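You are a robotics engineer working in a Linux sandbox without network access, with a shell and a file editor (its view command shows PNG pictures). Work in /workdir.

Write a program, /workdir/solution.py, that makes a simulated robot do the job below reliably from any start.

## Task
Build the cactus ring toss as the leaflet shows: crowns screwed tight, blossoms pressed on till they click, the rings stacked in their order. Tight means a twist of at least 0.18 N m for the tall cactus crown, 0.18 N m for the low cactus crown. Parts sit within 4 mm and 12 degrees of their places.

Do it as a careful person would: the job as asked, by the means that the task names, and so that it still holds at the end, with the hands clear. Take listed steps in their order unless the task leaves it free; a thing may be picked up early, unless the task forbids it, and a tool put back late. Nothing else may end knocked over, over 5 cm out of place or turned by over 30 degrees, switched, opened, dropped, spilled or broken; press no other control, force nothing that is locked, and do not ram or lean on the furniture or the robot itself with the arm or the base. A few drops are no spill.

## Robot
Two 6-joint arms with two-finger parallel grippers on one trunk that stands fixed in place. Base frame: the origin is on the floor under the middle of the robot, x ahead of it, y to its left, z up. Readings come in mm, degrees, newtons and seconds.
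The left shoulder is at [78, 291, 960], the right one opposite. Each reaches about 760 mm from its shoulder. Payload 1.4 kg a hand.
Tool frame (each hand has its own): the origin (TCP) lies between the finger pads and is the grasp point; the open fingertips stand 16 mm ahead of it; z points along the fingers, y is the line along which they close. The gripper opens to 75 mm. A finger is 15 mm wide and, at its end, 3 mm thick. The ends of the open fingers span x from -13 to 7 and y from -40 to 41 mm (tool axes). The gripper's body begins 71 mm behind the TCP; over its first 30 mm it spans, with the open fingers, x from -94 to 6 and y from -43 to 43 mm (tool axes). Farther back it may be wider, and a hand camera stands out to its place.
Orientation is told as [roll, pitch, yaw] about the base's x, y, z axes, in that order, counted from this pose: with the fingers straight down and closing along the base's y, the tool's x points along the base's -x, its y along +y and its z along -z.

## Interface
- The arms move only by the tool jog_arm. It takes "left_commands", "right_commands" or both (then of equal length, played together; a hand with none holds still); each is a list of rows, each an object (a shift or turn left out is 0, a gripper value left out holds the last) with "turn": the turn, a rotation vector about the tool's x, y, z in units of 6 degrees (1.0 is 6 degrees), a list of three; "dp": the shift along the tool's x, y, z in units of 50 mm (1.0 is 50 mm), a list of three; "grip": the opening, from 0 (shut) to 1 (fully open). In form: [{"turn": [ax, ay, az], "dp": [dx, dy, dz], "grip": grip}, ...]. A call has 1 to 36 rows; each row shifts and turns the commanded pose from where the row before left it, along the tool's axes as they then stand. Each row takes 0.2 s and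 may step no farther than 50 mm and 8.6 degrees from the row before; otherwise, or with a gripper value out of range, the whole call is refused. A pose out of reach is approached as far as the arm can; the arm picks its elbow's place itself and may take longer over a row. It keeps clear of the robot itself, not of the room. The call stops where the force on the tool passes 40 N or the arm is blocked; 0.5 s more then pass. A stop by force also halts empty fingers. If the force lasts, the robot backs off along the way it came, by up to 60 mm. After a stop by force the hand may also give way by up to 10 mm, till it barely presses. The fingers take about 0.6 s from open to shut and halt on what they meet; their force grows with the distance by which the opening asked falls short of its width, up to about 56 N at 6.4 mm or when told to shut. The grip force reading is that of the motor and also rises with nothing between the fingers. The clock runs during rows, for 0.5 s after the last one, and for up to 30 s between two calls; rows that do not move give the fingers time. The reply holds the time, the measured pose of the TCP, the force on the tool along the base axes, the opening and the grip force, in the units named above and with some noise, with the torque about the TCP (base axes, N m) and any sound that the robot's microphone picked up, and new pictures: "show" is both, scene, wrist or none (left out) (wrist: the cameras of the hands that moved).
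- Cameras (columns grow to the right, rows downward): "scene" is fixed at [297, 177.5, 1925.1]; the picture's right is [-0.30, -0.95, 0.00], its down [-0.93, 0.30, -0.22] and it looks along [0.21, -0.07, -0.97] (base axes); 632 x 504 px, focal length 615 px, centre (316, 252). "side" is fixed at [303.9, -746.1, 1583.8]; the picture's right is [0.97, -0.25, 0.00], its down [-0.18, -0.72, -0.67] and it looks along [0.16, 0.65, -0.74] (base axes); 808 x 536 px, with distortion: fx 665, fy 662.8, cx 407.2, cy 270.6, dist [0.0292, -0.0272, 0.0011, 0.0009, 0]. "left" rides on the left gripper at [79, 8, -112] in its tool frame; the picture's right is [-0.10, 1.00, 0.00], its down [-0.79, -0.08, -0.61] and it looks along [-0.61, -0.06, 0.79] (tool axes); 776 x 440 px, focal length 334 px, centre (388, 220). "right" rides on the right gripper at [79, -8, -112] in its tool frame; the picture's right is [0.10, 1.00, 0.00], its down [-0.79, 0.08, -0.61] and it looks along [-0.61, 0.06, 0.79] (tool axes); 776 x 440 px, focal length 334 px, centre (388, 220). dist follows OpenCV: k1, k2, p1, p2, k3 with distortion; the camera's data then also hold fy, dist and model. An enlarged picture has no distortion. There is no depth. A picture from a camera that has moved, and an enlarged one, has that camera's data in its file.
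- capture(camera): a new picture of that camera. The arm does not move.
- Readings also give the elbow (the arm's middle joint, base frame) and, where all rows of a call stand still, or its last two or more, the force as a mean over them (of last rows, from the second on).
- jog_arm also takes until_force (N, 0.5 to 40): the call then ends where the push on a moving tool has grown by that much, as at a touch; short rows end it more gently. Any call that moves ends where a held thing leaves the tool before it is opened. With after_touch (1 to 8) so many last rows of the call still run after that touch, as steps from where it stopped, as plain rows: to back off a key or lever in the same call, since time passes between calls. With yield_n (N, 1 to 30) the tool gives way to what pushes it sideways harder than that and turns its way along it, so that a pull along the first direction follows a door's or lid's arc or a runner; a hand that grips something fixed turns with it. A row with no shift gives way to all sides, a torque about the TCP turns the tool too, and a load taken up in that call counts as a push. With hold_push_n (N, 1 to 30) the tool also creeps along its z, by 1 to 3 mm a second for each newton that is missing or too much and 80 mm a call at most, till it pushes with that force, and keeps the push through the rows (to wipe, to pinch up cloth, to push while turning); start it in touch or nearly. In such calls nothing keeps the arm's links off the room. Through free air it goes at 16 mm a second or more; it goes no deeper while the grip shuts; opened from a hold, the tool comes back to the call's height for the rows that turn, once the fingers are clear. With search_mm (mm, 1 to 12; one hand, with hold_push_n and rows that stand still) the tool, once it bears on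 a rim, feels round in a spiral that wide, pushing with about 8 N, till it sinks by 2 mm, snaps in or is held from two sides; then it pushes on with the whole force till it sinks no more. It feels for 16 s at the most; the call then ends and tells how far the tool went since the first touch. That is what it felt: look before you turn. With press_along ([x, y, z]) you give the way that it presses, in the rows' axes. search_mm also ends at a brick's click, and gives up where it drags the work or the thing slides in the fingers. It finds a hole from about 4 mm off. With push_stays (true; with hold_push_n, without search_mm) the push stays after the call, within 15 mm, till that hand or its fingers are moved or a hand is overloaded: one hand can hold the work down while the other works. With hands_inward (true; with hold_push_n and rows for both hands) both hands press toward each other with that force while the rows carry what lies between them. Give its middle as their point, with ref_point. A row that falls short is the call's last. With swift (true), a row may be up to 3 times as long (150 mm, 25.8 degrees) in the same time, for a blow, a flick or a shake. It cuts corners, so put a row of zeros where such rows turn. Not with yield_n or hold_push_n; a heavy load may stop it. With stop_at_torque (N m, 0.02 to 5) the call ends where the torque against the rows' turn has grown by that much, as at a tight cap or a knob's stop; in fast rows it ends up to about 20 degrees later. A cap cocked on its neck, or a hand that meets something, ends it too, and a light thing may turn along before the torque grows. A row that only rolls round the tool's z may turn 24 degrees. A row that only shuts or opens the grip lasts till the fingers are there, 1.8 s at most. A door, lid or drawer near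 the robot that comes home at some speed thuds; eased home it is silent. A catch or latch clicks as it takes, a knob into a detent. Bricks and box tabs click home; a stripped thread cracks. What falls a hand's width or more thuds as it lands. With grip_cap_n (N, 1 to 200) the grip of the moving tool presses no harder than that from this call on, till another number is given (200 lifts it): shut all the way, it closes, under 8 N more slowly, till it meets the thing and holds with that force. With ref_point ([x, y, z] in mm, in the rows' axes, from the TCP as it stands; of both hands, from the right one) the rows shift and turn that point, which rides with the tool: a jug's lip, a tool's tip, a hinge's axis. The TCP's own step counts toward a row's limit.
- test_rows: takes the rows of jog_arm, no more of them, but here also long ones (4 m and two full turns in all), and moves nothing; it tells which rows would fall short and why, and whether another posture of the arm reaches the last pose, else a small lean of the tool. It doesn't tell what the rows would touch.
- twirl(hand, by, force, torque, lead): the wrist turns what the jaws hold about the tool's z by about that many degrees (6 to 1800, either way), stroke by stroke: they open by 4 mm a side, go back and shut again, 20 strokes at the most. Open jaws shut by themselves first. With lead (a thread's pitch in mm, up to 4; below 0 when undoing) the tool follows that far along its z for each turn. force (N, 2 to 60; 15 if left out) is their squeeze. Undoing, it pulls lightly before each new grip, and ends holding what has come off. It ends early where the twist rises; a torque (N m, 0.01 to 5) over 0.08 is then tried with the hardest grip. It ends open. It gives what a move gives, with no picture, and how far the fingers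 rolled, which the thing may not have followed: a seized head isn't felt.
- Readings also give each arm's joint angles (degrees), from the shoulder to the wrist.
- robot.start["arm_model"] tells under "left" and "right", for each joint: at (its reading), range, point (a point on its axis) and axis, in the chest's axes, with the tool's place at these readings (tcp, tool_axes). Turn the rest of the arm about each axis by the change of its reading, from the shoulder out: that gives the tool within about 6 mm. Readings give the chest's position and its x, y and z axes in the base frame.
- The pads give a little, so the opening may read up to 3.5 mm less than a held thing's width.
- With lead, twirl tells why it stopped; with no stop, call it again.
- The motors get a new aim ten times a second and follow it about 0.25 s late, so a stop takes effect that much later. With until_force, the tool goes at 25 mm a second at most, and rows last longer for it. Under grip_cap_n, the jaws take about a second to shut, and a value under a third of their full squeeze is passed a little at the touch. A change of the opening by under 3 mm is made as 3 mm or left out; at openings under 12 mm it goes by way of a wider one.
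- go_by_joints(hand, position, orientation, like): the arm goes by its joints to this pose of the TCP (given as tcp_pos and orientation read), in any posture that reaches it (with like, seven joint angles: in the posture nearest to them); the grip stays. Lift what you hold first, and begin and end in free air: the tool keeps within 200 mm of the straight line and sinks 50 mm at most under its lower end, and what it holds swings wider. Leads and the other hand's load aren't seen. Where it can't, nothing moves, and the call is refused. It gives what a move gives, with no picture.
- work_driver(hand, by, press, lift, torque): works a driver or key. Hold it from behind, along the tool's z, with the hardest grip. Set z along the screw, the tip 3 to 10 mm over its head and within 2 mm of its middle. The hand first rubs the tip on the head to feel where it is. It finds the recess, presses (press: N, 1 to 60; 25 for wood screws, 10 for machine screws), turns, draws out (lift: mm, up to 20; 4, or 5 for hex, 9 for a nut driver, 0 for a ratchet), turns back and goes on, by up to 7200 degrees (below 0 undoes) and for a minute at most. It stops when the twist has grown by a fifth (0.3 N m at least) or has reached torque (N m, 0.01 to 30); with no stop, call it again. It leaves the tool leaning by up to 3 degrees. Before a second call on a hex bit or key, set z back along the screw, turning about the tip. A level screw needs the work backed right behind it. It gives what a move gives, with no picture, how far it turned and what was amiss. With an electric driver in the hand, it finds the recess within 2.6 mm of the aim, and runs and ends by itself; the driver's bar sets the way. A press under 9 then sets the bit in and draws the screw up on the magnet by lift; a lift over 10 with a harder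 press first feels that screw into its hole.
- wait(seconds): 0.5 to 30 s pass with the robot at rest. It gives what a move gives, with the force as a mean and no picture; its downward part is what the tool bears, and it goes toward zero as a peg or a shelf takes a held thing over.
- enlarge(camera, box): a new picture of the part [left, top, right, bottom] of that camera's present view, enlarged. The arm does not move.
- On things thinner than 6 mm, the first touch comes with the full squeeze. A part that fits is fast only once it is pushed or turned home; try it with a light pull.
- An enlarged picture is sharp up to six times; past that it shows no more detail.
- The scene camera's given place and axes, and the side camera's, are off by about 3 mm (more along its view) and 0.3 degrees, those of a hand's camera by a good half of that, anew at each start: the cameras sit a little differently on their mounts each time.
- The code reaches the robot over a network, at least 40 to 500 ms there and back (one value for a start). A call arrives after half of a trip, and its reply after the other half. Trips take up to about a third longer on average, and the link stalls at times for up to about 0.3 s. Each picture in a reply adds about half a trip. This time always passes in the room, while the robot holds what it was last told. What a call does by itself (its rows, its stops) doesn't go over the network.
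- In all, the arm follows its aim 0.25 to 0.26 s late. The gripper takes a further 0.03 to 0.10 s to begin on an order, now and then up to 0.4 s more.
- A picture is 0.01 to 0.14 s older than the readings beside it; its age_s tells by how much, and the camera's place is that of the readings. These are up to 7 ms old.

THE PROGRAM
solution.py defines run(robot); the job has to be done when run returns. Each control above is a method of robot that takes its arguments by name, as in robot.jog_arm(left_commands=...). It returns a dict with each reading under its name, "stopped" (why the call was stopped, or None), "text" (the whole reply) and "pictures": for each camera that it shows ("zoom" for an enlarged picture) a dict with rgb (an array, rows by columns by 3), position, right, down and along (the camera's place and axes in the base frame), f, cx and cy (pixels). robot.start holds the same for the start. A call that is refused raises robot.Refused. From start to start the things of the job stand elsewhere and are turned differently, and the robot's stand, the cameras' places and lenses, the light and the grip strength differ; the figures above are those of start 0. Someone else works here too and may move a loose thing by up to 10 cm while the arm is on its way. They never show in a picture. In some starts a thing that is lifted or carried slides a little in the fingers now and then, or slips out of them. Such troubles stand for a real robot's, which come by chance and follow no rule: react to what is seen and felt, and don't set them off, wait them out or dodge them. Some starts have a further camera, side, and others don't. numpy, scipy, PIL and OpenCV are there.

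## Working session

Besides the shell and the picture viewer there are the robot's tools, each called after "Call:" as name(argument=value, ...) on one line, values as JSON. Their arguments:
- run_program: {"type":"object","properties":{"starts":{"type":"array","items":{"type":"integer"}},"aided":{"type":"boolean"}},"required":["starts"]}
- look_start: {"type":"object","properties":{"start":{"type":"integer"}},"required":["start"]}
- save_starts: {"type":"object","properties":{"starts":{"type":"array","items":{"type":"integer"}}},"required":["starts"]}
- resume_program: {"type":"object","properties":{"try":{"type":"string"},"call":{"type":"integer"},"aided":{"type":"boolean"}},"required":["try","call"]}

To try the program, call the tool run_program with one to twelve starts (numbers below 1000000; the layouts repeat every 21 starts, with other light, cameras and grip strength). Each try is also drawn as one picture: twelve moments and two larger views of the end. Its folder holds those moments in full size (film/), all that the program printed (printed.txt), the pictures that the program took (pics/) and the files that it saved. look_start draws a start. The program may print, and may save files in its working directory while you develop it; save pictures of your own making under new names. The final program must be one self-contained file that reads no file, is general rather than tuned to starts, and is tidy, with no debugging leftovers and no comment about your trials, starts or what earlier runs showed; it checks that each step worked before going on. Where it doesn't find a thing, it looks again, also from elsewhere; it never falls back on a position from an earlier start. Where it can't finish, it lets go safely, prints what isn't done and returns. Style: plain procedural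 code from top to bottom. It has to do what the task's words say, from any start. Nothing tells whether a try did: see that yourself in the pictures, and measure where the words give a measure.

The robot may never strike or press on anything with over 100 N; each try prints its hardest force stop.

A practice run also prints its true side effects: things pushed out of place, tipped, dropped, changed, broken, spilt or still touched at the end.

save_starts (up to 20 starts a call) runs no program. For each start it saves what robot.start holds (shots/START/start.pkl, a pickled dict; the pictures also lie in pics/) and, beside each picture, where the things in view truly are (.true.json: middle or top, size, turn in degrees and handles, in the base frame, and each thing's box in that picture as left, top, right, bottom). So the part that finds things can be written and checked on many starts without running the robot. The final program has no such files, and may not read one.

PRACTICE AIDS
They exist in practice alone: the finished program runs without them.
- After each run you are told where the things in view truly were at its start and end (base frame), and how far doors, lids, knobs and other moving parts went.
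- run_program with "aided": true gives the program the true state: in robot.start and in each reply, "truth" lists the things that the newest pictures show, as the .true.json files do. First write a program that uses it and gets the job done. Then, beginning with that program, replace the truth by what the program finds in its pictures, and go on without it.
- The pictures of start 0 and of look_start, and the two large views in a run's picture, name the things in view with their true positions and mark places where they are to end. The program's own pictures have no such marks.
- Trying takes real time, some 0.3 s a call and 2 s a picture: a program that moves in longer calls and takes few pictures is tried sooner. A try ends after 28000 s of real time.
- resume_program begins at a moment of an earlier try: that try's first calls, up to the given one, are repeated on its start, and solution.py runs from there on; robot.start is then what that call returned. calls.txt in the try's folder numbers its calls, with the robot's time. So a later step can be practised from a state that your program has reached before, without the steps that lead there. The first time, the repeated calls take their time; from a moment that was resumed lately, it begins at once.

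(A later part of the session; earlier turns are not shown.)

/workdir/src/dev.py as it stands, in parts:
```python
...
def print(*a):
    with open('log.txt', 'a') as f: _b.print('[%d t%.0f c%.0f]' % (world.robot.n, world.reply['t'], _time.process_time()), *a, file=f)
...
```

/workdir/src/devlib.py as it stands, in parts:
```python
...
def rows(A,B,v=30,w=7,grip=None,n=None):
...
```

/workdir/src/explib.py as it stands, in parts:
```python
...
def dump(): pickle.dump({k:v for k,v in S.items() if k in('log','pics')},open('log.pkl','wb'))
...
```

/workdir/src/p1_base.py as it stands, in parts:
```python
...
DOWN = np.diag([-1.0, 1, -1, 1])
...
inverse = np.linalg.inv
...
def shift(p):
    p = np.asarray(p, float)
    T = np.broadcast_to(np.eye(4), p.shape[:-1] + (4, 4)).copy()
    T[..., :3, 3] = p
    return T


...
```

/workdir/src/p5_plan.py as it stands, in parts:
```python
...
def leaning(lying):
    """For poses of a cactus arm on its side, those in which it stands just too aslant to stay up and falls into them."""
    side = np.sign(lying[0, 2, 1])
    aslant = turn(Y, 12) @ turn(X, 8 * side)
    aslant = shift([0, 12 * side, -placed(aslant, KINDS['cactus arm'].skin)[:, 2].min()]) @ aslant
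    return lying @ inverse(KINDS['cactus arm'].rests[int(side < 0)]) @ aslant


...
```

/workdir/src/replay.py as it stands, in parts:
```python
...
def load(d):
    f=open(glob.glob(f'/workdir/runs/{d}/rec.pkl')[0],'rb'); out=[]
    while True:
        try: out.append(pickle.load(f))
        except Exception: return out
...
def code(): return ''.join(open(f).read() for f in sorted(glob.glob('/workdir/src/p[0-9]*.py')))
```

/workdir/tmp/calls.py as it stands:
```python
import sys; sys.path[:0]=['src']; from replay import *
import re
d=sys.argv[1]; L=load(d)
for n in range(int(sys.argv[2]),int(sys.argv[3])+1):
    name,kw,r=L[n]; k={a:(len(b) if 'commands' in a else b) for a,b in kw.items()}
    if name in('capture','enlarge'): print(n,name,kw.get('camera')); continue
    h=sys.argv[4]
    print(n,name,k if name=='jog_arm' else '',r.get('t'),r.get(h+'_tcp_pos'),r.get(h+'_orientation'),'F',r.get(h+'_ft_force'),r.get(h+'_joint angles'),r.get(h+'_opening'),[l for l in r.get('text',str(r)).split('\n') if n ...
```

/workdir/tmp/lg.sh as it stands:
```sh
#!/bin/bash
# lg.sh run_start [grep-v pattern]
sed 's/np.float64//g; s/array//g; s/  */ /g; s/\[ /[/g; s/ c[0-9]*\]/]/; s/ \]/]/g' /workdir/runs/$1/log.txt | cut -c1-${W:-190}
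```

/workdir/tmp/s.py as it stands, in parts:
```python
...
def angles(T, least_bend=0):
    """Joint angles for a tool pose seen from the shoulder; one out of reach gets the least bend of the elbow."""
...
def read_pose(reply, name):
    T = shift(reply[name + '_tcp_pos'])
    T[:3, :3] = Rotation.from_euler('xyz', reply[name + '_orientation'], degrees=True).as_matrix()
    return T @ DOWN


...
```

```bash
cd /workdir; for s in 42 46 47 48 54 56 57 50 43; do echo == $s; W=170 tmp/lg.sh 026_start$s | grep -E 'drag|looked|TROUBLE|SAYS|take|slip' | sed 's/cactus arm/arm/; s/at \[[^]]*\] //'; done
```

```text
== 42
[52 t96] drag left arm [797. 340.6 739.8] y-8 t59 s7 by [-43.1 55.4 0.] press 0.8
[65 t160] looked for [768.2 377.6 739.4] [(([491.8, 249.3, 739.4]), '0.97'), (([802.2, 457. , 739.5]), '0.97'), (([770.8, 381.9, 739.3]), '0.98')]
[68 t166] drag left arm [770.8 381.9 739.3] y19 t58 s27 by [-82.2 79.4 0.] press 0.3
[85 t204] looked for [687.5 461.5 739.2] [(([491.8, 249.3, 739.4]), '0.97'), (([802.2, 457. , 739.5]), '0.97'), (([688.3, 457.1, 739.3]), '0.98')]
[88 t210] drag left arm [802.2 457. 739.5] y2 t64 s27 by [-48.1 44. 0.] press 1.5
[101 t240] looked for [802.3 457.4 739.] [(([491.8, 249.3, 739.4]), '0.97'), (([688.3, 457.1, 739.3]), '0.98'), (([801.1, 470.4, 739.4]), '0.97')]
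[104 t246] drag left arm [801.1 470.4 739.4] y25 t63 s-42 by [-40.2 51.6 0.] press 1.1
[115 t276] looked for [800.5 470.3 739.] [(([491.8, 249.3, 739.4]), '0.97'), (([688.3, 457.1, 739.3]), '0.98'), (([800.8, 473.3, 739.1]), '0.95')]
[119 t282] drag left arm [800.8 473.3 739.1] y15 t73 s44 by [-31. -59. 0.] press 1.5
[133 t319] looked for [788.9 461.7 738.9] [(([491.8, 249.3, 739.4]), '0.97'), (([684.6, 467.9, 738.5]), '0.90'), (([790.8, 448.8, 739.3]), '0.96')]
[136 t325] drag left arm [790.8 448.8 739.3] y13 t58 s19 by [0.8 -70.2 0.] press 0.0
[149 t360] looked for [791.7 378.9 738.9] [(([491.8, 249.3, 739.4]), '0.97'), (([684.6, 467.9, 738.5]), '0.90'), (([809.5, 404.9, 739.4]), '0.96')]
[152 t366] drag left arm [809.5 404.9 739.4] y8 t65 s31 by [-47.7 36.3 0.] press 0.0
[166 t404] looked for [761.6 441.4 739.1] [(([491.8, 249.3, 739.4]), '0.97'), (([684.6, 467.9, 738.5]), '0.90'), (([810.5, 408.6, 739.3]), '0.97')]
== 46
[50 t93] drag right red ring [751.1 -225.4 724.3] y14 t52 s10 by [-48.4 -3.4 0.] press 1.3
[64 t156] looked for [702.7 -228.7 724.4] [(([706.1, -230.9, 724.5]), '0.98')]
[67 t163] drag left arm [792.7 305. 733.3] y3 t60 s-14 by [-30.8 -5.1 0.] press 1.5
[81 t194] looked for [777.2 302.4 733.3] [(([537.6, 185.6, 733.]), '0.95'), (([559.8, 367. , 744.9]), '0.96'), (([775.3, 299.5, 733.2]), '0.97')]
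[84 t200] drag left arm [775.3 299.5 733.2] y-23 t56 s8 by [-50.7 90.3 0.] press 1.1
[96 t230] looked for [773.5 298.5 733.2] [(([537.6, 185.6, 733.]), '0.95'), (([559.8, 367. , 744.9]), '0.96'), (([779.1, 306.5, 733.2]), '0.97')]
[100 t236] drag left arm [779.1 306.5 733.2] y0 t53 s-9 by [-114.2 -11.7 0.] press 1.5
[117 t274] looked for [663.9 292.8 733.1] [(([537.6, 185.6, 733.]), '0.95'), (([551. , 374.5, 744.8]), '0.98'), (([658.8, 295. , 733.1]), '0.93')]
[120 t280] take right red ring [706.1 -230.9 724.5] y-0 t48 s-0 -> stage [420. 180. 719.1] y48 t48 s0 cost 3.4
[132 t308] sight slip [-0.1 -0.6 -0.9 0. -0.1 -0.] part-board [-86.2 -275.3 42.1] up [0.2 -0.2] 
== 47
[45 t93] drag left arm [774. 118.9 735.8] y-25 t57 s10 by [-35.4 84.9 0.] press 1.5
[58 t156] looked for [774. 119. 735.3] [(([525.7, 330.6, 735.]), '0.98'), (([544.1, 225.4, 761.9]), '0.97'), (([779.5, 121.9, 735.4]), '0.97')]
[62 t164] drag left arm [779.5 121.9 735.4] y-50 t68 s43 by [-15.8 111.7 0.] press 1.5
[79 t209] looked for [760.5 236.4 735.] [(([525.7, 330.6, 735.]), '0.98'), (([539.6, 232.7, 763.]), '0.95'), (([765. , 226.2, 735.3]), '0.97')]
[82 t216] drag left arm [765. 226.2 735.3] y-24 t54 s19 by [-31.7 103.4 0.] press 0.4
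[99 t256] looked for [730. 330.8 735.2] [(([525.7, 330.6, 735.]), '0.98'), (([539.6, 232.7, 763.]), '0.95'), (([736.6, 327.3, 735.3]), '0.97')]
[102 t262] drag left arm [736.6 327.3 735.3] y-22 t53 s15 by [-107.4 29.5 0.] press 0.5
[118 t300] looked for [626.1 356.7 735.] [(([525.7, 330.6, 735.]), '0.98'), (([539.6, 232.7, 763.]), '0.95'), (([634.9, 351.9, 735.2]), '0.98')]
[121 t306] take right long trunk [664.8 -513.6 741.] y-14 t49 s-1 -> stage [440. 100. 721.2] y57 t48 s0 cost 3.2
[133 t334] sight slip [-3.7 0.6 -1.2 -0.6 1.9 0.7] part-board [-176.4 -171.5 47.9] up [1.9 1.5] 
== 48
[46 t85] drag left arm [788.6 407.6 733.1] y12 t65 s30 by [-104.8 20.5 0.] press 1.5
[60 t150] looked for [682.6 428.6 732.8] [(([337.4, 168.4, 748.4]), '0.97'), (([314.7, 463.1, 732.7]), '0.94'), (([682.3, 431.4, 732.6]), '0.98')]
[63 t155] drag left arm [682.3 431.4 732.6] y8 t41 s14 by [-71.3 56.2 0.] press 0.0
[79 t190] looked for [608.5 487.3 732.6] [(([337.4, 168.4, 748.4]), '0.97'), (([314.7, 463.1, 732.7]), '0.94'), (([613.4, 486.9, 732.7]), '0.95')]
[82 t194] take right blue ring [709.7 -256.7 723.8] y-0 t48 s0 -> stage [340. 20. 718.7] y48 t48 s0 cost 3.7
[94 t220] sight slip [1.6 1. -1. -0.1 0.5 0.1] part-board [33.1 -251.5 42.1] up [0.6 0.5] 
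== 54
[50 t106] drag left arm [736. 362.5 738.9] y-30 t48 s25 by [-28.6 103.2 0.] press 0.5
[68 t192] looked for [707.3 465.5 739.1] [(([575.6, 358. , 768.2]), '0.94'), (([491.1, 489.7, 738.2]), '0.98'), (([706.1, 459.4, 738.7]), '0.98')]
[71 t200] drag left arm [706.1 459.4 738.7] y24 t40 s-16 by [-67.6 59. 0.] press 0.0
[84 t241] looked for [637.9 518.2 738.8] [(([575.6, 358. , 768.2]), '0.94'), (([491.1, 489.7, 738.2]), '0.98'), (([638.4, 513.2, 738.6]), '0.97')]
[87 t246] take left arm [638.4 513.2 738.6] y39 t44 s0 -> stage [457.2 -182.4 741.7] y-60 t44 s0 cost 5.4
[97 t270] SAYS ['stopped in row 7 (left hand): the held thing left the tool; the commanded pose is now the measured one']
[97 t272] TROUBLE stopped in row 7 (left hand): the held thing left the tool; the commanded pose is now the measured one
[103 t284] take left arm [643.5 518.5 738.4] y41 t45 s-0 -> stage [457.2 -182.4 741.7] y-60 t44 s0 cost 5.4
[115 t321] sight slip [4.3 0.7 -1.2 -2.2 -2.7 -0.9] part-board [221.5 -85. 60.6] up [-48.5 -30.5] 
[124 t341] take right white ring [309.5 -206. 730.5] y-120 t0 s-0 -> stage [420. -300. 725.] y0 t0 s0 cost 3.2
[135 t369] sight slip [2.4 0.6 0.1 0.2 0.2 0.] part-board [335.4 -129.9 45.9] up [0.1 -0.] 
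[142 t383] take left tall crown [287.2 240. 741.3] y-79 t6 s0 -> stage [408.3 366. 741.6] y12 t6 s0 cost 3.5
[154 t416] sight slip [0.6 0.2 1.1 -0. 2.4 -0.3] part-board [-325. -95.4 59.4] up [-56. -11.9] 
[162 t429] take right long trunk [283.3 -352.2 744.7] y143 t10 s-1 -> stage [420. -100. 725.] y-129 t12 s0 cost 3.4
[172 t458] sight slip [0.6 1.3 -1.7 -1.5 -3.7 -0.3] part-board [133.7 -114.9 47.6] up [-1.4 -4.5] 
== 56
[47 t90] take left barrel [689.4 101.6 756.8] y-3 t50 s0 -> stage [300. -200. 724.7] y-72 t48 s0 cost 3.3
[59 t155] sight slip [-4.7 -0.2 -7.8 0.3 0.6 -0.3] part-board [46.1 -199. 50.8] up [0.7 -1.2] 
[67 t173] take left arm [292.5 217.3 738.9] y107 t9 s-1 -> stage [293.7 156.7 741.4] y156 t8 s-0 cost 5.4
[78 t199] sight slip [-0.4 -0. -0.9 0.3 0.3 0.] part-board [-304.6 -184.8 60.9] up [-23.7 -52.2] 
[85 t213] take right arm [215.7 128.1 738.7] y126 t18 s14 -> stage [313.7 183.3 741.4] y79 t17 s14 cost 15.2
[97 t240] sight slip [-0.7 -0.4 2.5 -2.4 1.9 4.3] part-board [-334.4 -162.2 58.6] up [-20.3 53.5] 
[105 t257] take left arm [315.4 219.5 738.7] y-60 t36 s0 -> stage [683.1 30.8 741.4] y-18 t36 s0 cost 5.0
[117 t286] sight slip [-0.2 -0.3 -0.4 1.4 0.8 -0.6] part-board [-159. 195.6 58.4] up [-54.4 18.1] 
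[124 t303] take left arm [660. 60. 738.5] y-18 t42 s0 -> stage [623.1 10.8 741.4] y-18 t42 s0 cost 4.6
[136 t328] sight slip [0.7 0.2 -0.9 -0.3 -0.2 -0.5] part-board [-139.6 132.4 62.2] up [-54.6 17.4] 
== 57
[53 t106] drag right long trunk [749.9 -311.9 738.7] y18 t57 s18 by [-23.2 -33.4 0.] press 1.3
[67 t168] looked for [728.8 -341.3 736.2] [(([384.6, 38.6, 740.1]), '0.91'), (([721.6, -325.6, 737.5]), '0.98')]
[71 t175] take right long trunk [721.6 -325.6 737.5] y21 t49 s-15 -> stage [500. -320. 721.2] y87 t42 s0 cost 7.4
[84 t212] sight slip [-1.2 -0.3 -2.4 -0.5 1.2 -0.5] part-board [344.4 -53.7 46.1] up [-1.1 -0.8] 
[91 t224] take left arm [257.7 299.4 734.7] y118 t8 s0 -> stage [429.2 136.1 737.8] y132 t8 s-0 cost 5.5
[100 t248] sight slip [-0.6 0.5 -1.2 1.3 1.1 0.7] part-board [-112.5 -124.2 63.2] up [-43.2 -37.6] 
== 50
[44 t95] drag right blue ring [747.3 -518.1 734.1] y-19 t49 s18 by [-101.3 11.6 0.] press 1.2
[61 t156] looked for [645.8 -506.6 734.2] [(([651.3, -508.6, 734.2]), '0.98')]
[64 t161] take left arm [699.7 144.7 754.9] y5 t42 s0 -> stage [586.6 -6. 745.4] y-78 t42 s0 cost 6.9
[76 t189] sight slip [-4.1 -1.2 -1.4 -0.3 0.7 1.4] part-board [-95.8 -108.1 64.7] up [-11.8 56.1] 
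== 43
[46 t93] take left arm [709.4 295.5 738.3] y-2 t32 s12 -> stage [351.3 163.8 741.] y-68 t31 s12 cost 15.3
[56 t152] sight slip [-0.7 -0.2 0.2 -0.3 2.4 5.6] part-board [-134.1 -214.1 61.6] up [56.5 -9.7] 
[65 t170] take right blue ring [707.4 -365.5 729.9] y-1 t48 s0 -> stage [560. -320. 724.3] y0 t48 s0 cost 3.2
[75 t192] sight slip [1. -1.1 -0.4 -0. 0.2 0.] part-board [351.6 -9.7 44.3] up [0.6 -0.2] 
```

```bash
cd /workdir; python tmp/calls.py 026_start42 91 99 left | cut -c1-170; echo; python tmp/calls.py 026_start47 48 55 left| cut -c1-170; echo;  python tmp/calls.py 026_start46 87 94 left| cut -c1-170; echo; python tmp/calls.py 026_start48 49 58 left| cut -c1-170; cat tmp/ov.py
```

```text
91 capture left
92 jog_arm {'left_commands': 5} 226.4 [773.2, 463.8, 792.9] [49.2, -50.5, -54.0] F [-9.7, -1.6, 2.8] [-13.1, 83.7, 0.0, 34.3, -3.0, 80.2, -36.5] 0.0 []
93 jog_arm {'left_commands': 8} 228.6 [774.0, 464.5, 773.4] [49.6, -50.6, -54.3] F [-2.9, -0.1, 1.2] [-13.2, 87.3, 0.0, 31.5, -4.1, 80.1, -36.5] 0.0 []
94 jog_arm {'left_commands': 1} 229.6 [773.0, 463.3, 766.5] [49.0, -50.4, -53.8] F [-14.2, -4.0, 3.8] [-13.1, 88.0, 0.0, 31.3, -4.2, 80.2, -36.5] 0.0 []
95 jog_arm {'left_commands': 1} 230.6 [773.0, 461.7, 763.9] [48.4, -50.3, -53.6] F [8.8, 2.1, -1.0] [-13.0, 88.7, 0.0, 30.2, -3.4, 80.2, -36.5] 0.0 []
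96 jog_arm {'left_commands': 1} 231.4 [772.9, 460.2, 767.1] [47.9, -50.2, -53.2] F [2.6, 0.9, -2.2] [-12.9, 88.2, 0.0, 30.2, -2.5, 80.2, -36.5] 0.0 []
97 jog_arm {'left_commands': 3} 232.7 [771.6, 462.9, 762.5] [48.0, -50.5, -53.0] F [-4.4, -1.7, 3.1] [-13.1, 88.6, 0.0, 30.7, -3.6, 80.1, -36.2] 0.0 []
98 jog_arm {'left_commands': 6} 234.6 [749.9, 475.0, 747.7] [45.4, -49.8, -51.0] F [7.5, 1.2, -2.4] [-14.8, 83.0, 0.0, 44.4, -9.8, 78.6, -36.9] 0.0 []
99 jog_arm {'left_commands': 7} 236.7 [754.7, 476.2, 796.9] [47.5, -50.3, -52.7] F [4.1, 0.5, -1.5] [-14.8, 76.8, 0.0, 46.6, -7.4, 78.7, -37.0] 0.0 []

48 capture left
49 jog_arm {'left_commands': 5} 142.1 [744.1, 147.3, 780.3] [14.5, -54.2, -45.1] F [-11.8, 3.3, 2.6] [10.5, 82.4, 0.0, 30.7, 12.6, 76.1, -20.0] 0.0 []
50 jog_arm {'left_commands': 8} 144.4 [745.7, 148.9, 760.0] [14.7, -54.4, -45.3] F [-3.6, 1.3, 1.9] [10.3, 85.7, 0.0, 28.9, 10.8, 76.0, -20.1] 0.0 []
51 jog_arm {'left_commands': 1} 145.6 [745.2, 149.5, 753.7] [14.8, -54.6, -45.3] F [5.4, -1.5, -0.6] [10.3, 85.9, 0.0, 30.1, 9.3, 76.0, -20.1] 0.0 []
52 jog_arm {'left_commands': 1} 146.4 [743.2, 149.2, 752.2] [13.8, -53.7, -44.5] F [-4.2, 0.6, 1.3] [10.3, 86.7, 0.0, 28.1, 11.6, 75.9, -20.1] 0.0 []
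53 jog_arm {'left_commands': 1} 147.4 [741.3, 148.3, 750.4] [13.8, -53.7, -44.6] F [-11.9, 2.7, 1.3] [10.5, 85.7, 0.0, 30.4, 10.3, 76.0, -20.1] 0.0 []
54 jog_arm {'left_commands': 3} 148.8 [742.4, 149.0, 749.3] [13.9, -53.8, -44.6] F [-3.6, 0.7, 1.7] [10.4, 86.3, 0.0, 29.7, 10.2, 76.0, -20.0] 0.0 []
55 jog_arm {'left_commands': 6} 150.7 [728.2, 169.9, 737.3] [12.2, -52.5, -43.0] F [8.1, -2.6, -2.1] [8.6, 80.7, 0.0, 43.0, 4.4, 74.7, -20.9] 0.0 []

87 capture left
88 jog_arm {'left_commands': 5} 217.3 [748.0, 265.8, 780.6] [15.4, -53.6, -41.7] F [-8.4, -0.1, 1.9] [-0.1, 77.7, 0.0, 39.9, 9.6, 71.3, -24.7] 0.0 []
89 jog_arm {'left_commands': 8} 219.6 [749.6, 267.3, 760.2] [15.1, -53.4, -41.5] F [-7.4, 0.2, 2.3] [-0.3, 81.4, 0.0, 36.8, 9.1, 71.3, -24.8] 0.0 []
90 jog_arm {'left_commands': 1} 220.5 [752.6, 265.6, 762.2] [16.3, -54.2, -42.4] F [-0.6, 0.6, 1.7] [-0.1, 81.4, 0.0, 37.1, 7.8, 71.3, -24.7] 0.0 []
91 jog_arm {'left_commands': 1} 221.5 [748.7, 264.6, 756.2] [15.0, -53.4, -41.5] F [-8.2, -0.6, 2.5] [0.0, 81.6, 0.0, 37.4, 8.5, 71.3, -24.7] 0.0 []
92 jog_arm {'left_commands': 3} 222.8 [748.9, 266.9, 752.7] [14.8, -53.4, -41.2] F [-0.9, 0.1, 2.9] [-0.2, 82.3, 0.0, 36.8, 8.4, 71.2, -24.6] 0.0 []
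93 jog_arm {'left_commands': 6} 224.7 [734.1, 285.2, 742.5] [13.2, -52.9, -39.6] F [6.7, -0.5, -2.4] [-2.2, 78.4, 0.0, 46.6, 3.7, 69.7, -25.3] 0.0 []
94 jog_arm {'left_commands': 7} 226.9 [739.4, 284.1, 791.8] [14.6, -53.6, -40.9] F [-2.1, -1.4, -1.6] [-2.0, 73.2, 0.0, 46.2, 8.3, 69.7, -25.5] 0.0 []

49 capture left
50 jog_arm {'left_commands': 5} 132.7 [761.3, 413.1, 781.1] [49.4, -47.1, -44.9] F [-11.1, -1.9, 2.5] [-5.8, 78.7, 0.0, 46.3, -8.5, 96.4, -32.1] 0.0 []
51 jog_arm {'left_commands': 8} 134.9 [761.7, 412.2, 759.4] [49.0, -46.9, -44.8] F [-6.5, -1.1, 2.1] [-5.7, 82.3, 0.0, 43.8, -9.4, 96.4, -32.0] 0.0 []
52 jog_arm {'left_commands': 3} 136.1 [762.1, 412.3, 756.4] [49.6, -47.3, -45.2] F [-1.6, 1.0, 1.9] [-5.7, 82.8, 0.0, 44.1, -10.6, 96.3, -32.0] 0.0 []
53 jog_arm {'left_commands': 6} 137.9 [742.3, 415.1, 755.2] [49.7, -47.6, -45.3] F [10.9, 1.2, -3.2] [-6.3, 76.6, 0.0, 57.7, -18.3, 95.7, -32.1] 0.0 []
54 jog_arm {'left_commands': 6} 139.7 [721.7, 419.6, 754.4] [49.7, -47.6, -45.3] F [6.5, -1.0, -1.8] [-7.0, 71.9, 0.0, 68.3, -24.3, 95.0, -32.4] 0.0 []
55 jog_arm {'left_commands': 6} 141.5 [699.9, 423.8, 754.5] [49.5, -47.5, -45.2] F [6.1, 0.8, -1.2] [-7.7, 67.8, 0.0, 77.5, -29.2, 94.4, -32.7] 0.0 []
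56 jog_arm {'left_commands': 6} 143.3 [679.2, 428.0, 754.2] [49.6, -47.4, -45.3] F [5.2, 0.3, -1.1] [-8.5, 64.5, 0.0, 85.3, -33.7, 93.7, -33.2] 0.0 []
57 jog_arm {'left_commands': 6} 145.1 [656.8, 432.7, 753.7] [49.3, -47.3, -45.1] F [-1.1, 0.5, 1.2] [-9.5, 61.4, 0.0, 92.7, -37.8, 92.8, -33.6] 0.0 []
58 jog_arm {'left_commands': 7} 147.1 [655.6, 431.7, 790.3] [48.5, -46.9, -44.5] F [-0.6, 0.4, -0.7] [-9.4, 55.0, 0.0, 94.3, -32.3, 92.9, -33.6] 0.0 []
# overlays: ov.py run_start [mm=150] n1 n2 ...
import sys,pickle,glob; sys.path[:0]=['src']; from replay import *
exec(code()); exec(open('src/draw.py').read()); H=open('src/hooks.py').read(); exec(H[:H.index('def tyt')])
ims=[]; mm=150; size=300; raw=lab=False; world.tints={}
for a in sys.argv[1:]:
    if a.startswith('mm='): mm=int(a[3:])
    elif a.startswith('px='): size=int(a[3:])
    elif a=='raw': raw=True
    elif a=='lab': lab=True
    elif 'start' in a: d=a
    else:
        vs,ts,c=pickle.load(open('runs/%s/o/%04d.pkl'%(d,int(a)),'rb'))
        ts=[new_thing(KINDS[n],T,FIXED) for n,T,s in ts]
        for cam,j,f,ce,T in vs:
            im=crop(Record(rgb=cv2.imdecode(j,1),f=f,centre=ce,eye=Record(T=T)),c,[] if raw else ts,size,mm); im=im[::-1,::-1].copy() if cam!='scene' else im; cv2.putText(im,a+' '+cam,(2,size-4),0,.45,(255,255,255),1); ims.append(im)
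            if lab:
                tf=glob.glob('runs/%s/w_map.pkl'%d)[0]; load_world(tf,None); L=PAL[colour_labels(cv2.imdecode(j,1),cam)][...,::-1].copy(); ims.append(crop(Record(rgb=L,f=f,centre=ce,eye=Record(T=T)),c,[],size,mm)[::-1,::-1])
sheet(ims,min(len(ims),1200//size))
```

```bash
cd /workdir; python tmp/calls.py 026_start42 139 147 left | cut -c1-170; echo; python tmp/calls.py 026_start42 155 164 left| cut -c1-170; echo;  python tmp/calls.py 026_start42 55 63 left| cut -c1-170; echo; python tmp/calls.py 026_start46 70 79 left| cut -c1-170; python tmp/ov.py mm=200 026_start42 55 71 91 107 122 139 155 026_start47 48
```

```text
139 capture left
140 jog_arm {'left_commands': 5} 345.0 [748.7, 483.2, 784.3] [35.0, -51.6, -28.5] F [-9.6, -2.3, 2.2] [-13.5, 81.1, 0.0, 36.3, 3.2, 89.9, -24.6] 0.0 []
141 jog_arm {'left_commands': 8} 347.3 [749.8, 484.5, 765.1] [35.4, -51.8, -28.7] F [-8.8, -2.1, 2.9] [-13.5, 84.4, 0.0, 34.3, 1.6, 89.9, -24.6] 0.0 []
142 jog_arm {'left_commands': 1} 348.3 [749.8, 482.6, 759.2] [35.1, -51.6, -28.6] F [-8.3, -1.7, 1.1] [-13.4, 85.3, 0.0, 33.6, 1.6, 89.9, -24.5] 0.0 []
143 jog_arm {'left_commands': 3} 349.5 [751.2, 485.0, 762.0] [35.4, -51.9, -28.8] F [-12.0, -3.4, 2.4] [-13.6, 85.7, 0.0, 32.3, 2.2, 89.8, -24.6] 0.0 []
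144 jog_arm {'left_commands': 6} 351.4 [747.4, 461.3, 752.6] [34.4, -51.1, -28.0] F [14.7, 2.9, -5.2] [-11.4, 83.2, 0.0, 39.0, -1.0, 91.7, -23.5] 0.0 []
145 jog_arm {'left_commands': 6} 353.3 [746.6, 436.9, 752.9] [34.1, -51.1, -27.9] F [5.7, 1.9, -2.8] [-9.1, 81.0, 0.0, 43.5, -3.0, 93.4, -22.2] 0.0 []
146 jog_arm {'left_commands': 6} 355.2 [747.8, 413.7, 753.4] [34.4, -51.2, -28.2] F [6.1, 1.1, -2.5] [-6.8, 80.1, 0.0, 45.3, -4.1, 95.4, -21.2] 0.0 []
147 jog_arm {'left_commands': 7} 357.3 [745.7, 414.7, 787.7] [33.7, -50.7, -27.7] F [1.5, 0.8, -1.9] [-7.0, 74.9, 0.0, 47.5, -0.5, 95.2, -21.2] 0.0 []

155 capture left
156 jog_arm {'left_commands': 5} 388.0 [781.1, 385.5, 785.7] [52.9, -48.0, -52.0] F [-3.0, 0.0, 1.3] [-3.9, 83.1, 0.0, 38.3, -7.5, 94.3, -33.7] 0.0 []
157 jog_arm {'left_commands': 8} 390.3 [780.9, 382.9, 762.2] [52.5, -47.9, -52.0] F [-7.8, -0.5, 1.9] [-3.7, 86.9, 0.0, 35.6, -8.4, 94.3, -33.7] 0.0 []
158 jog_arm {'left_commands': 1} 391.1 [782.3, 382.0, 761.4] [52.9, -48.1, -52.4] F [-12.2, 0.1, 4.1] [-3.6, 87.6, 0.0, 34.7, -8.5, 94.2, -33.7] 0.0 []
159 jog_arm {'left_commands': 1} 392.0 [782.3, 381.3, 760.4] [52.5, -48.1, -52.3] F [-13.8, -1.5, 4.6] [-3.6, 88.0, 0.0, 33.9, -7.8, 94.0, -33.7] 0.0 []
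160 jog_arm {'left_commands': 3} 393.3 [782.1, 382.1, 758.7] [52.8, -48.2, -52.4] F [-2.6, 0.5, 1.9] [-3.6, 88.0, 0.0, 34.4, -8.5, 94.2, -33.7] 0.0 []
161 jog_arm {'left_commands': 5} 394.9 [763.8, 395.4, 752.6] [51.6, -47.6, -51.3] F [10.0, 0.9, -2.6] [-5.0, 82.0, 0.0, 47.8, -15.0, 93.0, -34.2] 0.0 []
162 jog_arm {'left_commands': 5} 396.6 [747.4, 406.6, 753.3] [51.5, -47.7, -51.3] F [6.5, -0.3, -3.4] [-6.3, 77.3, 0.0, 57.9, -20.4, 91.8, -34.7] 0.0 []
163 jog_arm {'left_commands': 5} 398.3 [731.7, 419.2, 753.1] [51.5, -47.7, -51.2] F [6.7, 1.4, -3.3] [-7.8, 73.9, 0.0, 65.4, -24.6, 90.5, -35.2] 0.0 []
164 jog_arm {'left_commands': 7} 400.4 [731.3, 417.9, 790.9] [51.4, -47.7, -51.1] F [3.4, 0.4, -3.1] [-7.7, 68.0, 0.0, 67.9, -21.1, 90.6, -35.2] 0.0 []

55 capture left
56 jog_arm {'left_commands': 5} 145.1 [764.8, 348.2, 789.5] [17.3, -58.8, -27.4] F [-11.2, -0.5, 2.5] [-5.5, 77.7, 0.0, 42.2, 0.4, 78.8, -16.7] 0.0 []
57 jog_arm {'left_commands': 8} 147.5 [764.4, 350.0, 767.8] [17.0, -58.6, -27.0] F [-8.2, -0.2, 1.2] [-5.7, 80.8, 0.0, 40.6, -0.9, 78.7, -16.7] 0.0 []
58 jog_arm {'left_commands': 1} 148.3 [765.7, 348.9, 765.6] [17.1, -59.1, -27.5] F [-13.5, -1.3, 4.6] [-5.7, 81.4, 0.0, 40.3, -1.6, 78.4, -16.7] 0.0 []
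59 jog_arm {'left_commands': 3} 149.6 [765.9, 348.6, 763.5] [17.1, -59.1, -27.5] F [1.7, 0.7, 0.9] [-5.6, 81.8, 0.0, 39.9, -1.6, 78.4, -16.7] 0.0 []
60 jog_arm {'left_commands': 6} 151.5 [752.6, 365.9, 764.0] [17.2, -59.6, -27.7] F [7.7, 0.2, -1.2] [-7.6, 77.1, 0.0, 50.0, -7.3, 76.4, -17.5] 0.0 []
61 jog_arm {'left_commands': 6} 153.4 [738.2, 384.3, 763.7] [17.2, -59.6, -27.7] F [5.5, -1.1, 0.4] [-9.6, 73.6, 0.0, 57.3, -10.8, 74.7, -18.6] 0.0 []
62 jog_arm {'left_commands': 6} 155.2 [715.6, 404.8, 750.8] [14.7, -57.5, -25.1] F [8.3, 0.9, -4.2] [-12.0, 71.3, 0.0, 63.4, -11.9, 73.2, -19.8] 0.0 []
63 jog_arm {'left_commands': 7} 157.3 [721.9, 404.8, 799.9] [16.6, -58.8, -26.8] F [3.1, 0.1, -2.2] [-11.9, 65.8, 0.0, 63.8, -8.3, 73.2, -19.8] 0.0 []

70 capture left
71 jog_arm {'left_commands': 5} 179.5 [758.0, 312.3, 784.6] [-23.1, -56.2, 32.1] F [-9.5, -0.7, 1.9] [-1.3, 75.1, 0.0, 48.0, -2.3, 93.2, 16.6] 0.0 []
72 jog_arm {'left_commands': 8} 181.8 [759.7, 311.2, 764.6] [-23.0, -56.3, 32.0] F [-6.3, 0.1, 1.7] [-1.2, 78.3, 0.0, 46.2, -3.7, 93.2, 16.6] 0.0 []
73 jog_arm {'left_commands': 1} 182.8 [760.6, 310.9, 764.6] [-23.5, -56.7, 32.4] F [-10.4, -0.4, 3.4] [-1.2, 78.4, 0.0, 46.5, -4.6, 93.2, 16.6] 0.0 []
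74 jog_arm {'left_commands': 1} 183.7 [757.0, 311.2, 759.9] [-22.7, -56.0, 31.8] F [6.1, -0.7, 0.0] [-1.2, 78.3, 0.0, 47.2, -4.3, 93.2, 16.6] 0.0 []
75 jog_arm {'left_commands': 1} 184.7 [757.4, 311.5, 759.2] [-22.7, -55.9, 31.8] F [-11.2, -0.3, 2.7] [-1.2, 78.5, 0.0, 46.8, -4.1, 93.2, 16.6] 0.0 []
76 jog_arm {'left_commands': 3} 186.0 [758.3, 311.9, 756.9] [-22.8, -56.1, 31.9] F [-2.8, -0.6, 2.9] [-1.2, 79.1, 0.0, 46.3, -4.3, 93.3, 16.5] 0.0 []
77 jog_arm {'left_commands': 4} 187.5 [744.2, 308.9, 756.1] [-23.5, -56.7, 32.3] F [6.6, 0.9, -0.6] [-1.0, 74.4, 0.0, 57.1, -11.1, 93.3, 16.6] 0.0 []
78 jog_arm {'left_commands': 4} 189.0 [716.0, 304.8, 735.8] [-20.2, -53.6, 29.4] F [7.9, -0.4, -3.2] [-0.6, 71.2, 0.0, 66.3, -13.6, 93.5, 16.6] 0.0 []
79 jog_arm {'left_commands': 7} 191.2 [725.0, 306.4, 791.6] [-22.2, -55.5, 31.1] F [0.5, 0.7, -2.2] [-0.8, 65.0, 0.0, 66.6, -9.9, 93.4, 16.7] 0.0 []
```

View /workdir/tmp/a.png

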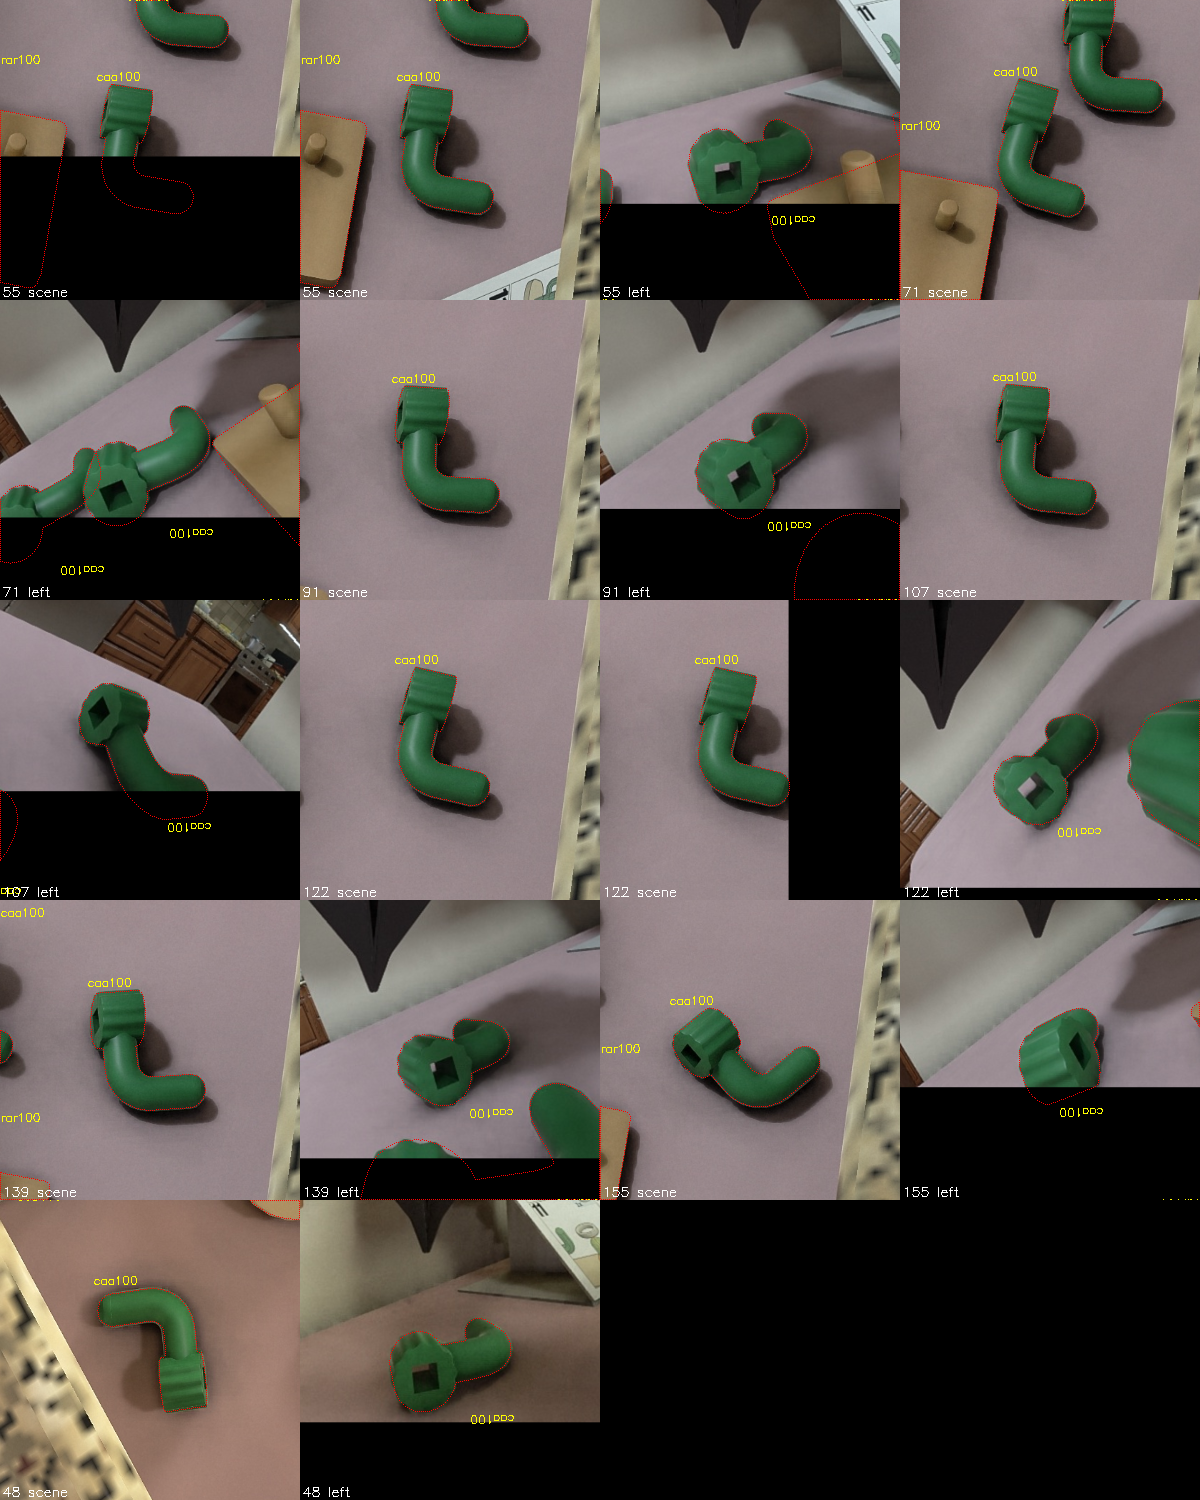

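```bash
cd /workdir; cat > tmp/f1.py <<'EOF'
import sys,pickle,glob; sys.path[:0]=['src']; from replay import *
exec(code())
np.set_printoptions(precision=2,suppress=True,linewidth=200)
ALL=[]
for d in sorted(glob.glob('runs/026_start*')+glob.glob('runs/024_start*')):
    f=open(d+'/rec.pkl','rb'); rows=[]; cmd={}
    while True:
        try: name,kw,r=pickle.load(f)
        except Exception: break
        sh={'left':shift([60,300,960]),'right':shift([60,-300,960])}
        if name=='start':
            for h in sh: cmd[h]=read_pose(r,h)
        if name=='go_by_joints' and 'refused' not in r:
            T=shift(kw['position']); T[:3,:3]=Rotation.from_euler('xyz',kw['orientation'],degrees=True).as_matrix(); cmd[kw['hand']]=T@DOWN
        if name!='jog_arm' or 'refused' in r: continue
        for h in sh:
            R=kw.get(h+'_commands')
            if not R or 'dp' not in R[0]: continue
            qs=[angles(inverse(sh[h])@cmd[h])]
            for row in R:
                M=shift(np.array(row['dp'])*50); M[:3,:3]=Rotation.from_rotvec(np.array(row['turn'])*6,degrees=True).as_matrix(); cmd[h]=cmd[h]@M; qs.append(angles(inverse(sh[h])@cmd[h]))
            if not r['stopped'] and 4<len(R)<36:
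                qs=np.array(qs); q=angles(inverse(sh[h])@read_pose(r,h))
                rows.append(np.r_[h=='left',q,qs[-1]-q,qs[-1]-qs[1],qs[-1]-qs[-3]])
        if r['stopped']:
            for h in sh: cmd[h]=read_pose(r,h)
    ALL.append((d,np.array(rows)))
pickle.dump(ALL,open('tmp/lagdata.pkl','wb'))
EOF
timeout 500 python tmp/f1.py; cat > tmp/f2.py <<'EOF'
import pickle,numpy as np
np.set_printoptions(precision=2,suppress=True,linewidth=200)
ALL=pickle.load(open('tmp/lagdata.pkl','rb'))
R=np.vstack([r for d,r in ALL]); q,lag,mv,last=R[:,1:7],R[:,7:13],R[:,13:19],R[:,19:25]
up=np.sin(np.radians(q[:,1]))
for j in range(6):
    print('joint',j)
    for lo,hi in ((-1,-.2),(-.2,.2),(.2,.6),(.6,.85),(.85,.96),(.96,1.01)):
        out=[]
        for s in (1,-1):
            m=(up>lo)&(up<=hi)&(s*mv[:,j]>1.0)&(s*last[:,j]>0)
            out.append((np.median(lag[m,j]),np.percentile(lag[m,j],[15,85]),m.sum()) if m.sum()>3 else None)
        print('  ',lo,hi,*['%.2f %s %d'%o if o else '-' for o in out])
for d,r in ALL:
    q,lag,mv,last=r[:,1:7],r[:,7:13],r[:,13:19],r[:,19:25]; o=[]
    for h in (1,0):
        o.append(np.array([np.median((lag[:,j]*np.sign(mv[:,j]))[(np.abs(mv[:,j])>1)&(mv[:,j]*last[:,j]>0)&(r[:,0]==h)]) for j in range(6)]))
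    print(d[5:],*o)
EOF
python tmp/f2.py
```

```text
joint 0
   -1 -0.2 - -
   -0.2 0.2 0.21 [0.02 0.41] 173 -0.31 [-0.45 -0.13] 163
   0.2 0.6 0.22 [0.08 0.35] 157 -0.25 [-0.39 -0.11] 118
   0.6 0.85 0.22 [0.13 0.31] 194 -0.29 [-0.41 -0.16] 208
   0.85 0.96 0.24 [0.06 0.37] 76 -0.34 [-0.46 -0.18] 82
   0.96 1.01 0.39 [0.29 0.53] 27 -0.40 [-0.42 -0.28] 9
joint 1
   -1 -0.2 - -
   -0.2 0.2 0.48 [0.19 0.64] 34 -0.61 [-0.89 -0.33] 245
   0.2 0.6 0.67 [0.45 0.89] 262 -0.90 [-1.16 -0.67] 148
   0.6 0.85 0.86 [0.54 1.23] 358 -1.02 [-1.37 -0.44] 151
   0.85 0.96 1.00 [0.61 1.51] 189 -1.02 [-1.54 -0.46] 107
   0.96 1.01 1.21 [0.65 1.99] 54 -0.76 [-1.1  -0.22] 35
joint 2
   -1 -0.2 - -
   -0.2 0.2 0.45 [0.08 0.76] 149 -0.57 [-1.06 -0.21] 169
   0.2 0.6 0.42 [0.15 0.74] 190 -0.54 [-0.82 -0.22] 176
   0.6 0.85 0.48 [-0.04  0.99] 143 -0.51 [-1.12  0.12] 327
   0.85 0.96 0.43 [-0.23  1.1 ] 93 -0.82 [-1.57 -0.01] 186
   0.96 1.01 0.22 [-0.51  1.04] 36 -0.96 [-2.19  0.06] 48
joint 3
   -1 -0.2 - -
   -0.2 0.2 0.35 [0.04 0.62] 263 -0.44 [-0.8  -0.12] 78
   0.2 0.6 0.36 [0.02 0.7 ] 166 -0.53 [-0.94 -0.16] 270
   0.6 0.85 0.33 [-0.26  0.86] 296 -0.60 [-1.03 -0.21] 225
   0.85 0.96 0.44 [-0.19  1.07] 132 -0.17 [-0.75  0.55] 132
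   0.96 1.01 0.84 [0.14 1.52] 35 0.02 [-0.89  1.18] 47
joint 4
   -1 -0.2 - -
   -0.2 0.2 0.37 [0.22 0.57] 133 -0.36 [-0.56 -0.11] 127
   0.2 0.6 0.47 [0.25 0.71] 132 -0.43 [-0.64 -0.19] 109
   0.6 0.85 0.60 [0.32 1.03] 181 -0.45 [-0.7 -0.2] 211
   0.85 0.96 0.53 [0.25 0.86] 82 -0.48 [-0.67 -0.23] 75
   0.96 1.01 0.09 [-0.24  0.43] 26 -0.38 [-0.54  0.51] 10
joint 5
   -1 -0.2 - -
   -0.2 0.2 0.34 [0.14 0.57] 165 -0.35 [-0.54 -0.1 ] 135
   0.2 0.6 0.45 [0.19 0.65] 127 -0.39 [-0.57 -0.15] 125
   0.6 0.85 0.54 [0.25 0.87] 172 -0.41 [-0.63 -0.25] 217
   0.85 0.96 0.45 [0.27 0.76] 83 -0.41 [-0.84  0.11] 75
   0.96 1.01 0.29 [0.08 0.5 ] 24 -0.49 [-0.6  -0.36] 11
024_start10 [0.24 0.8  0.51 0.54 0.51 0.48] [0.27 0.9  0.52 0.38 0.49 0.46]
024_start23 [0.25 0.93 0.58 0.42 0.57 0.47] [0.28 0.76 0.41 0.45 0.4  0.39]
024_start28 [0.2  0.49 0.6  0.53 0.49 0.35] [0.29 0.77 0.62 0.45 0.35 0.39]
024_start3 [0.26 0.81 0.24 0.22 0.52 0.46] [0.31 0.84 0.42 0.37 0.37 0.36]
024_start33 [0.28 0.67 0.51 0.46 0.43 0.5 ] [0.25 0.86 0.47 0.53 0.37 0.33]
024_start35 [0.24 0.64 0.54 0.25 0.5  0.38] [0.2  0.72 0.61 0.49 0.37 0.41]
026_start42 [0.33 0.98 0.53 0.54 0.4  0.28] [0.25 0.78 0.26 0.31 0.41 0.33]
026_start43 [0.22 0.63 0.23 0.47 0.49 0.3 ] [0.22 0.67 0.69 0.59 0.47 0.29]
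026_start46 [0.24 0.86 0.5  0.44 0.38 0.47] [0.29 0.84 0.48 0.37 0.46 0.4 ]
026_start47 [0.33 0.97 0.74 0.25 0.47 0.36] [0.28 0.79 0.4  0.51 0.27 0.46]
026_start48 [0.24 0.78 0.64 0.19 0.33 0.31] [0.27 0.71 0.4  0.31 0.34 0.33]
026_start50 [0.35 0.85 0.42 0.32 0.43 0.45] [0.18 0.82 0.85 0.36 0.37 0.4 ]
026_start54 [0.28 0.74 0.64 0.55 0.17 0.38] [0.27 0.74 0.48 0.46 0.34 0.28]
026_start56 [0.15 0.73 0.75 0.41 0.5  0.27] [0.26 0.48 0.41 0.26 0.4  0.49]
026_start57 [0.2  0.73 0.46 0.35 0.56 0.32] [0.15 0.86 0.69 0.42 0.49 0.39]
```

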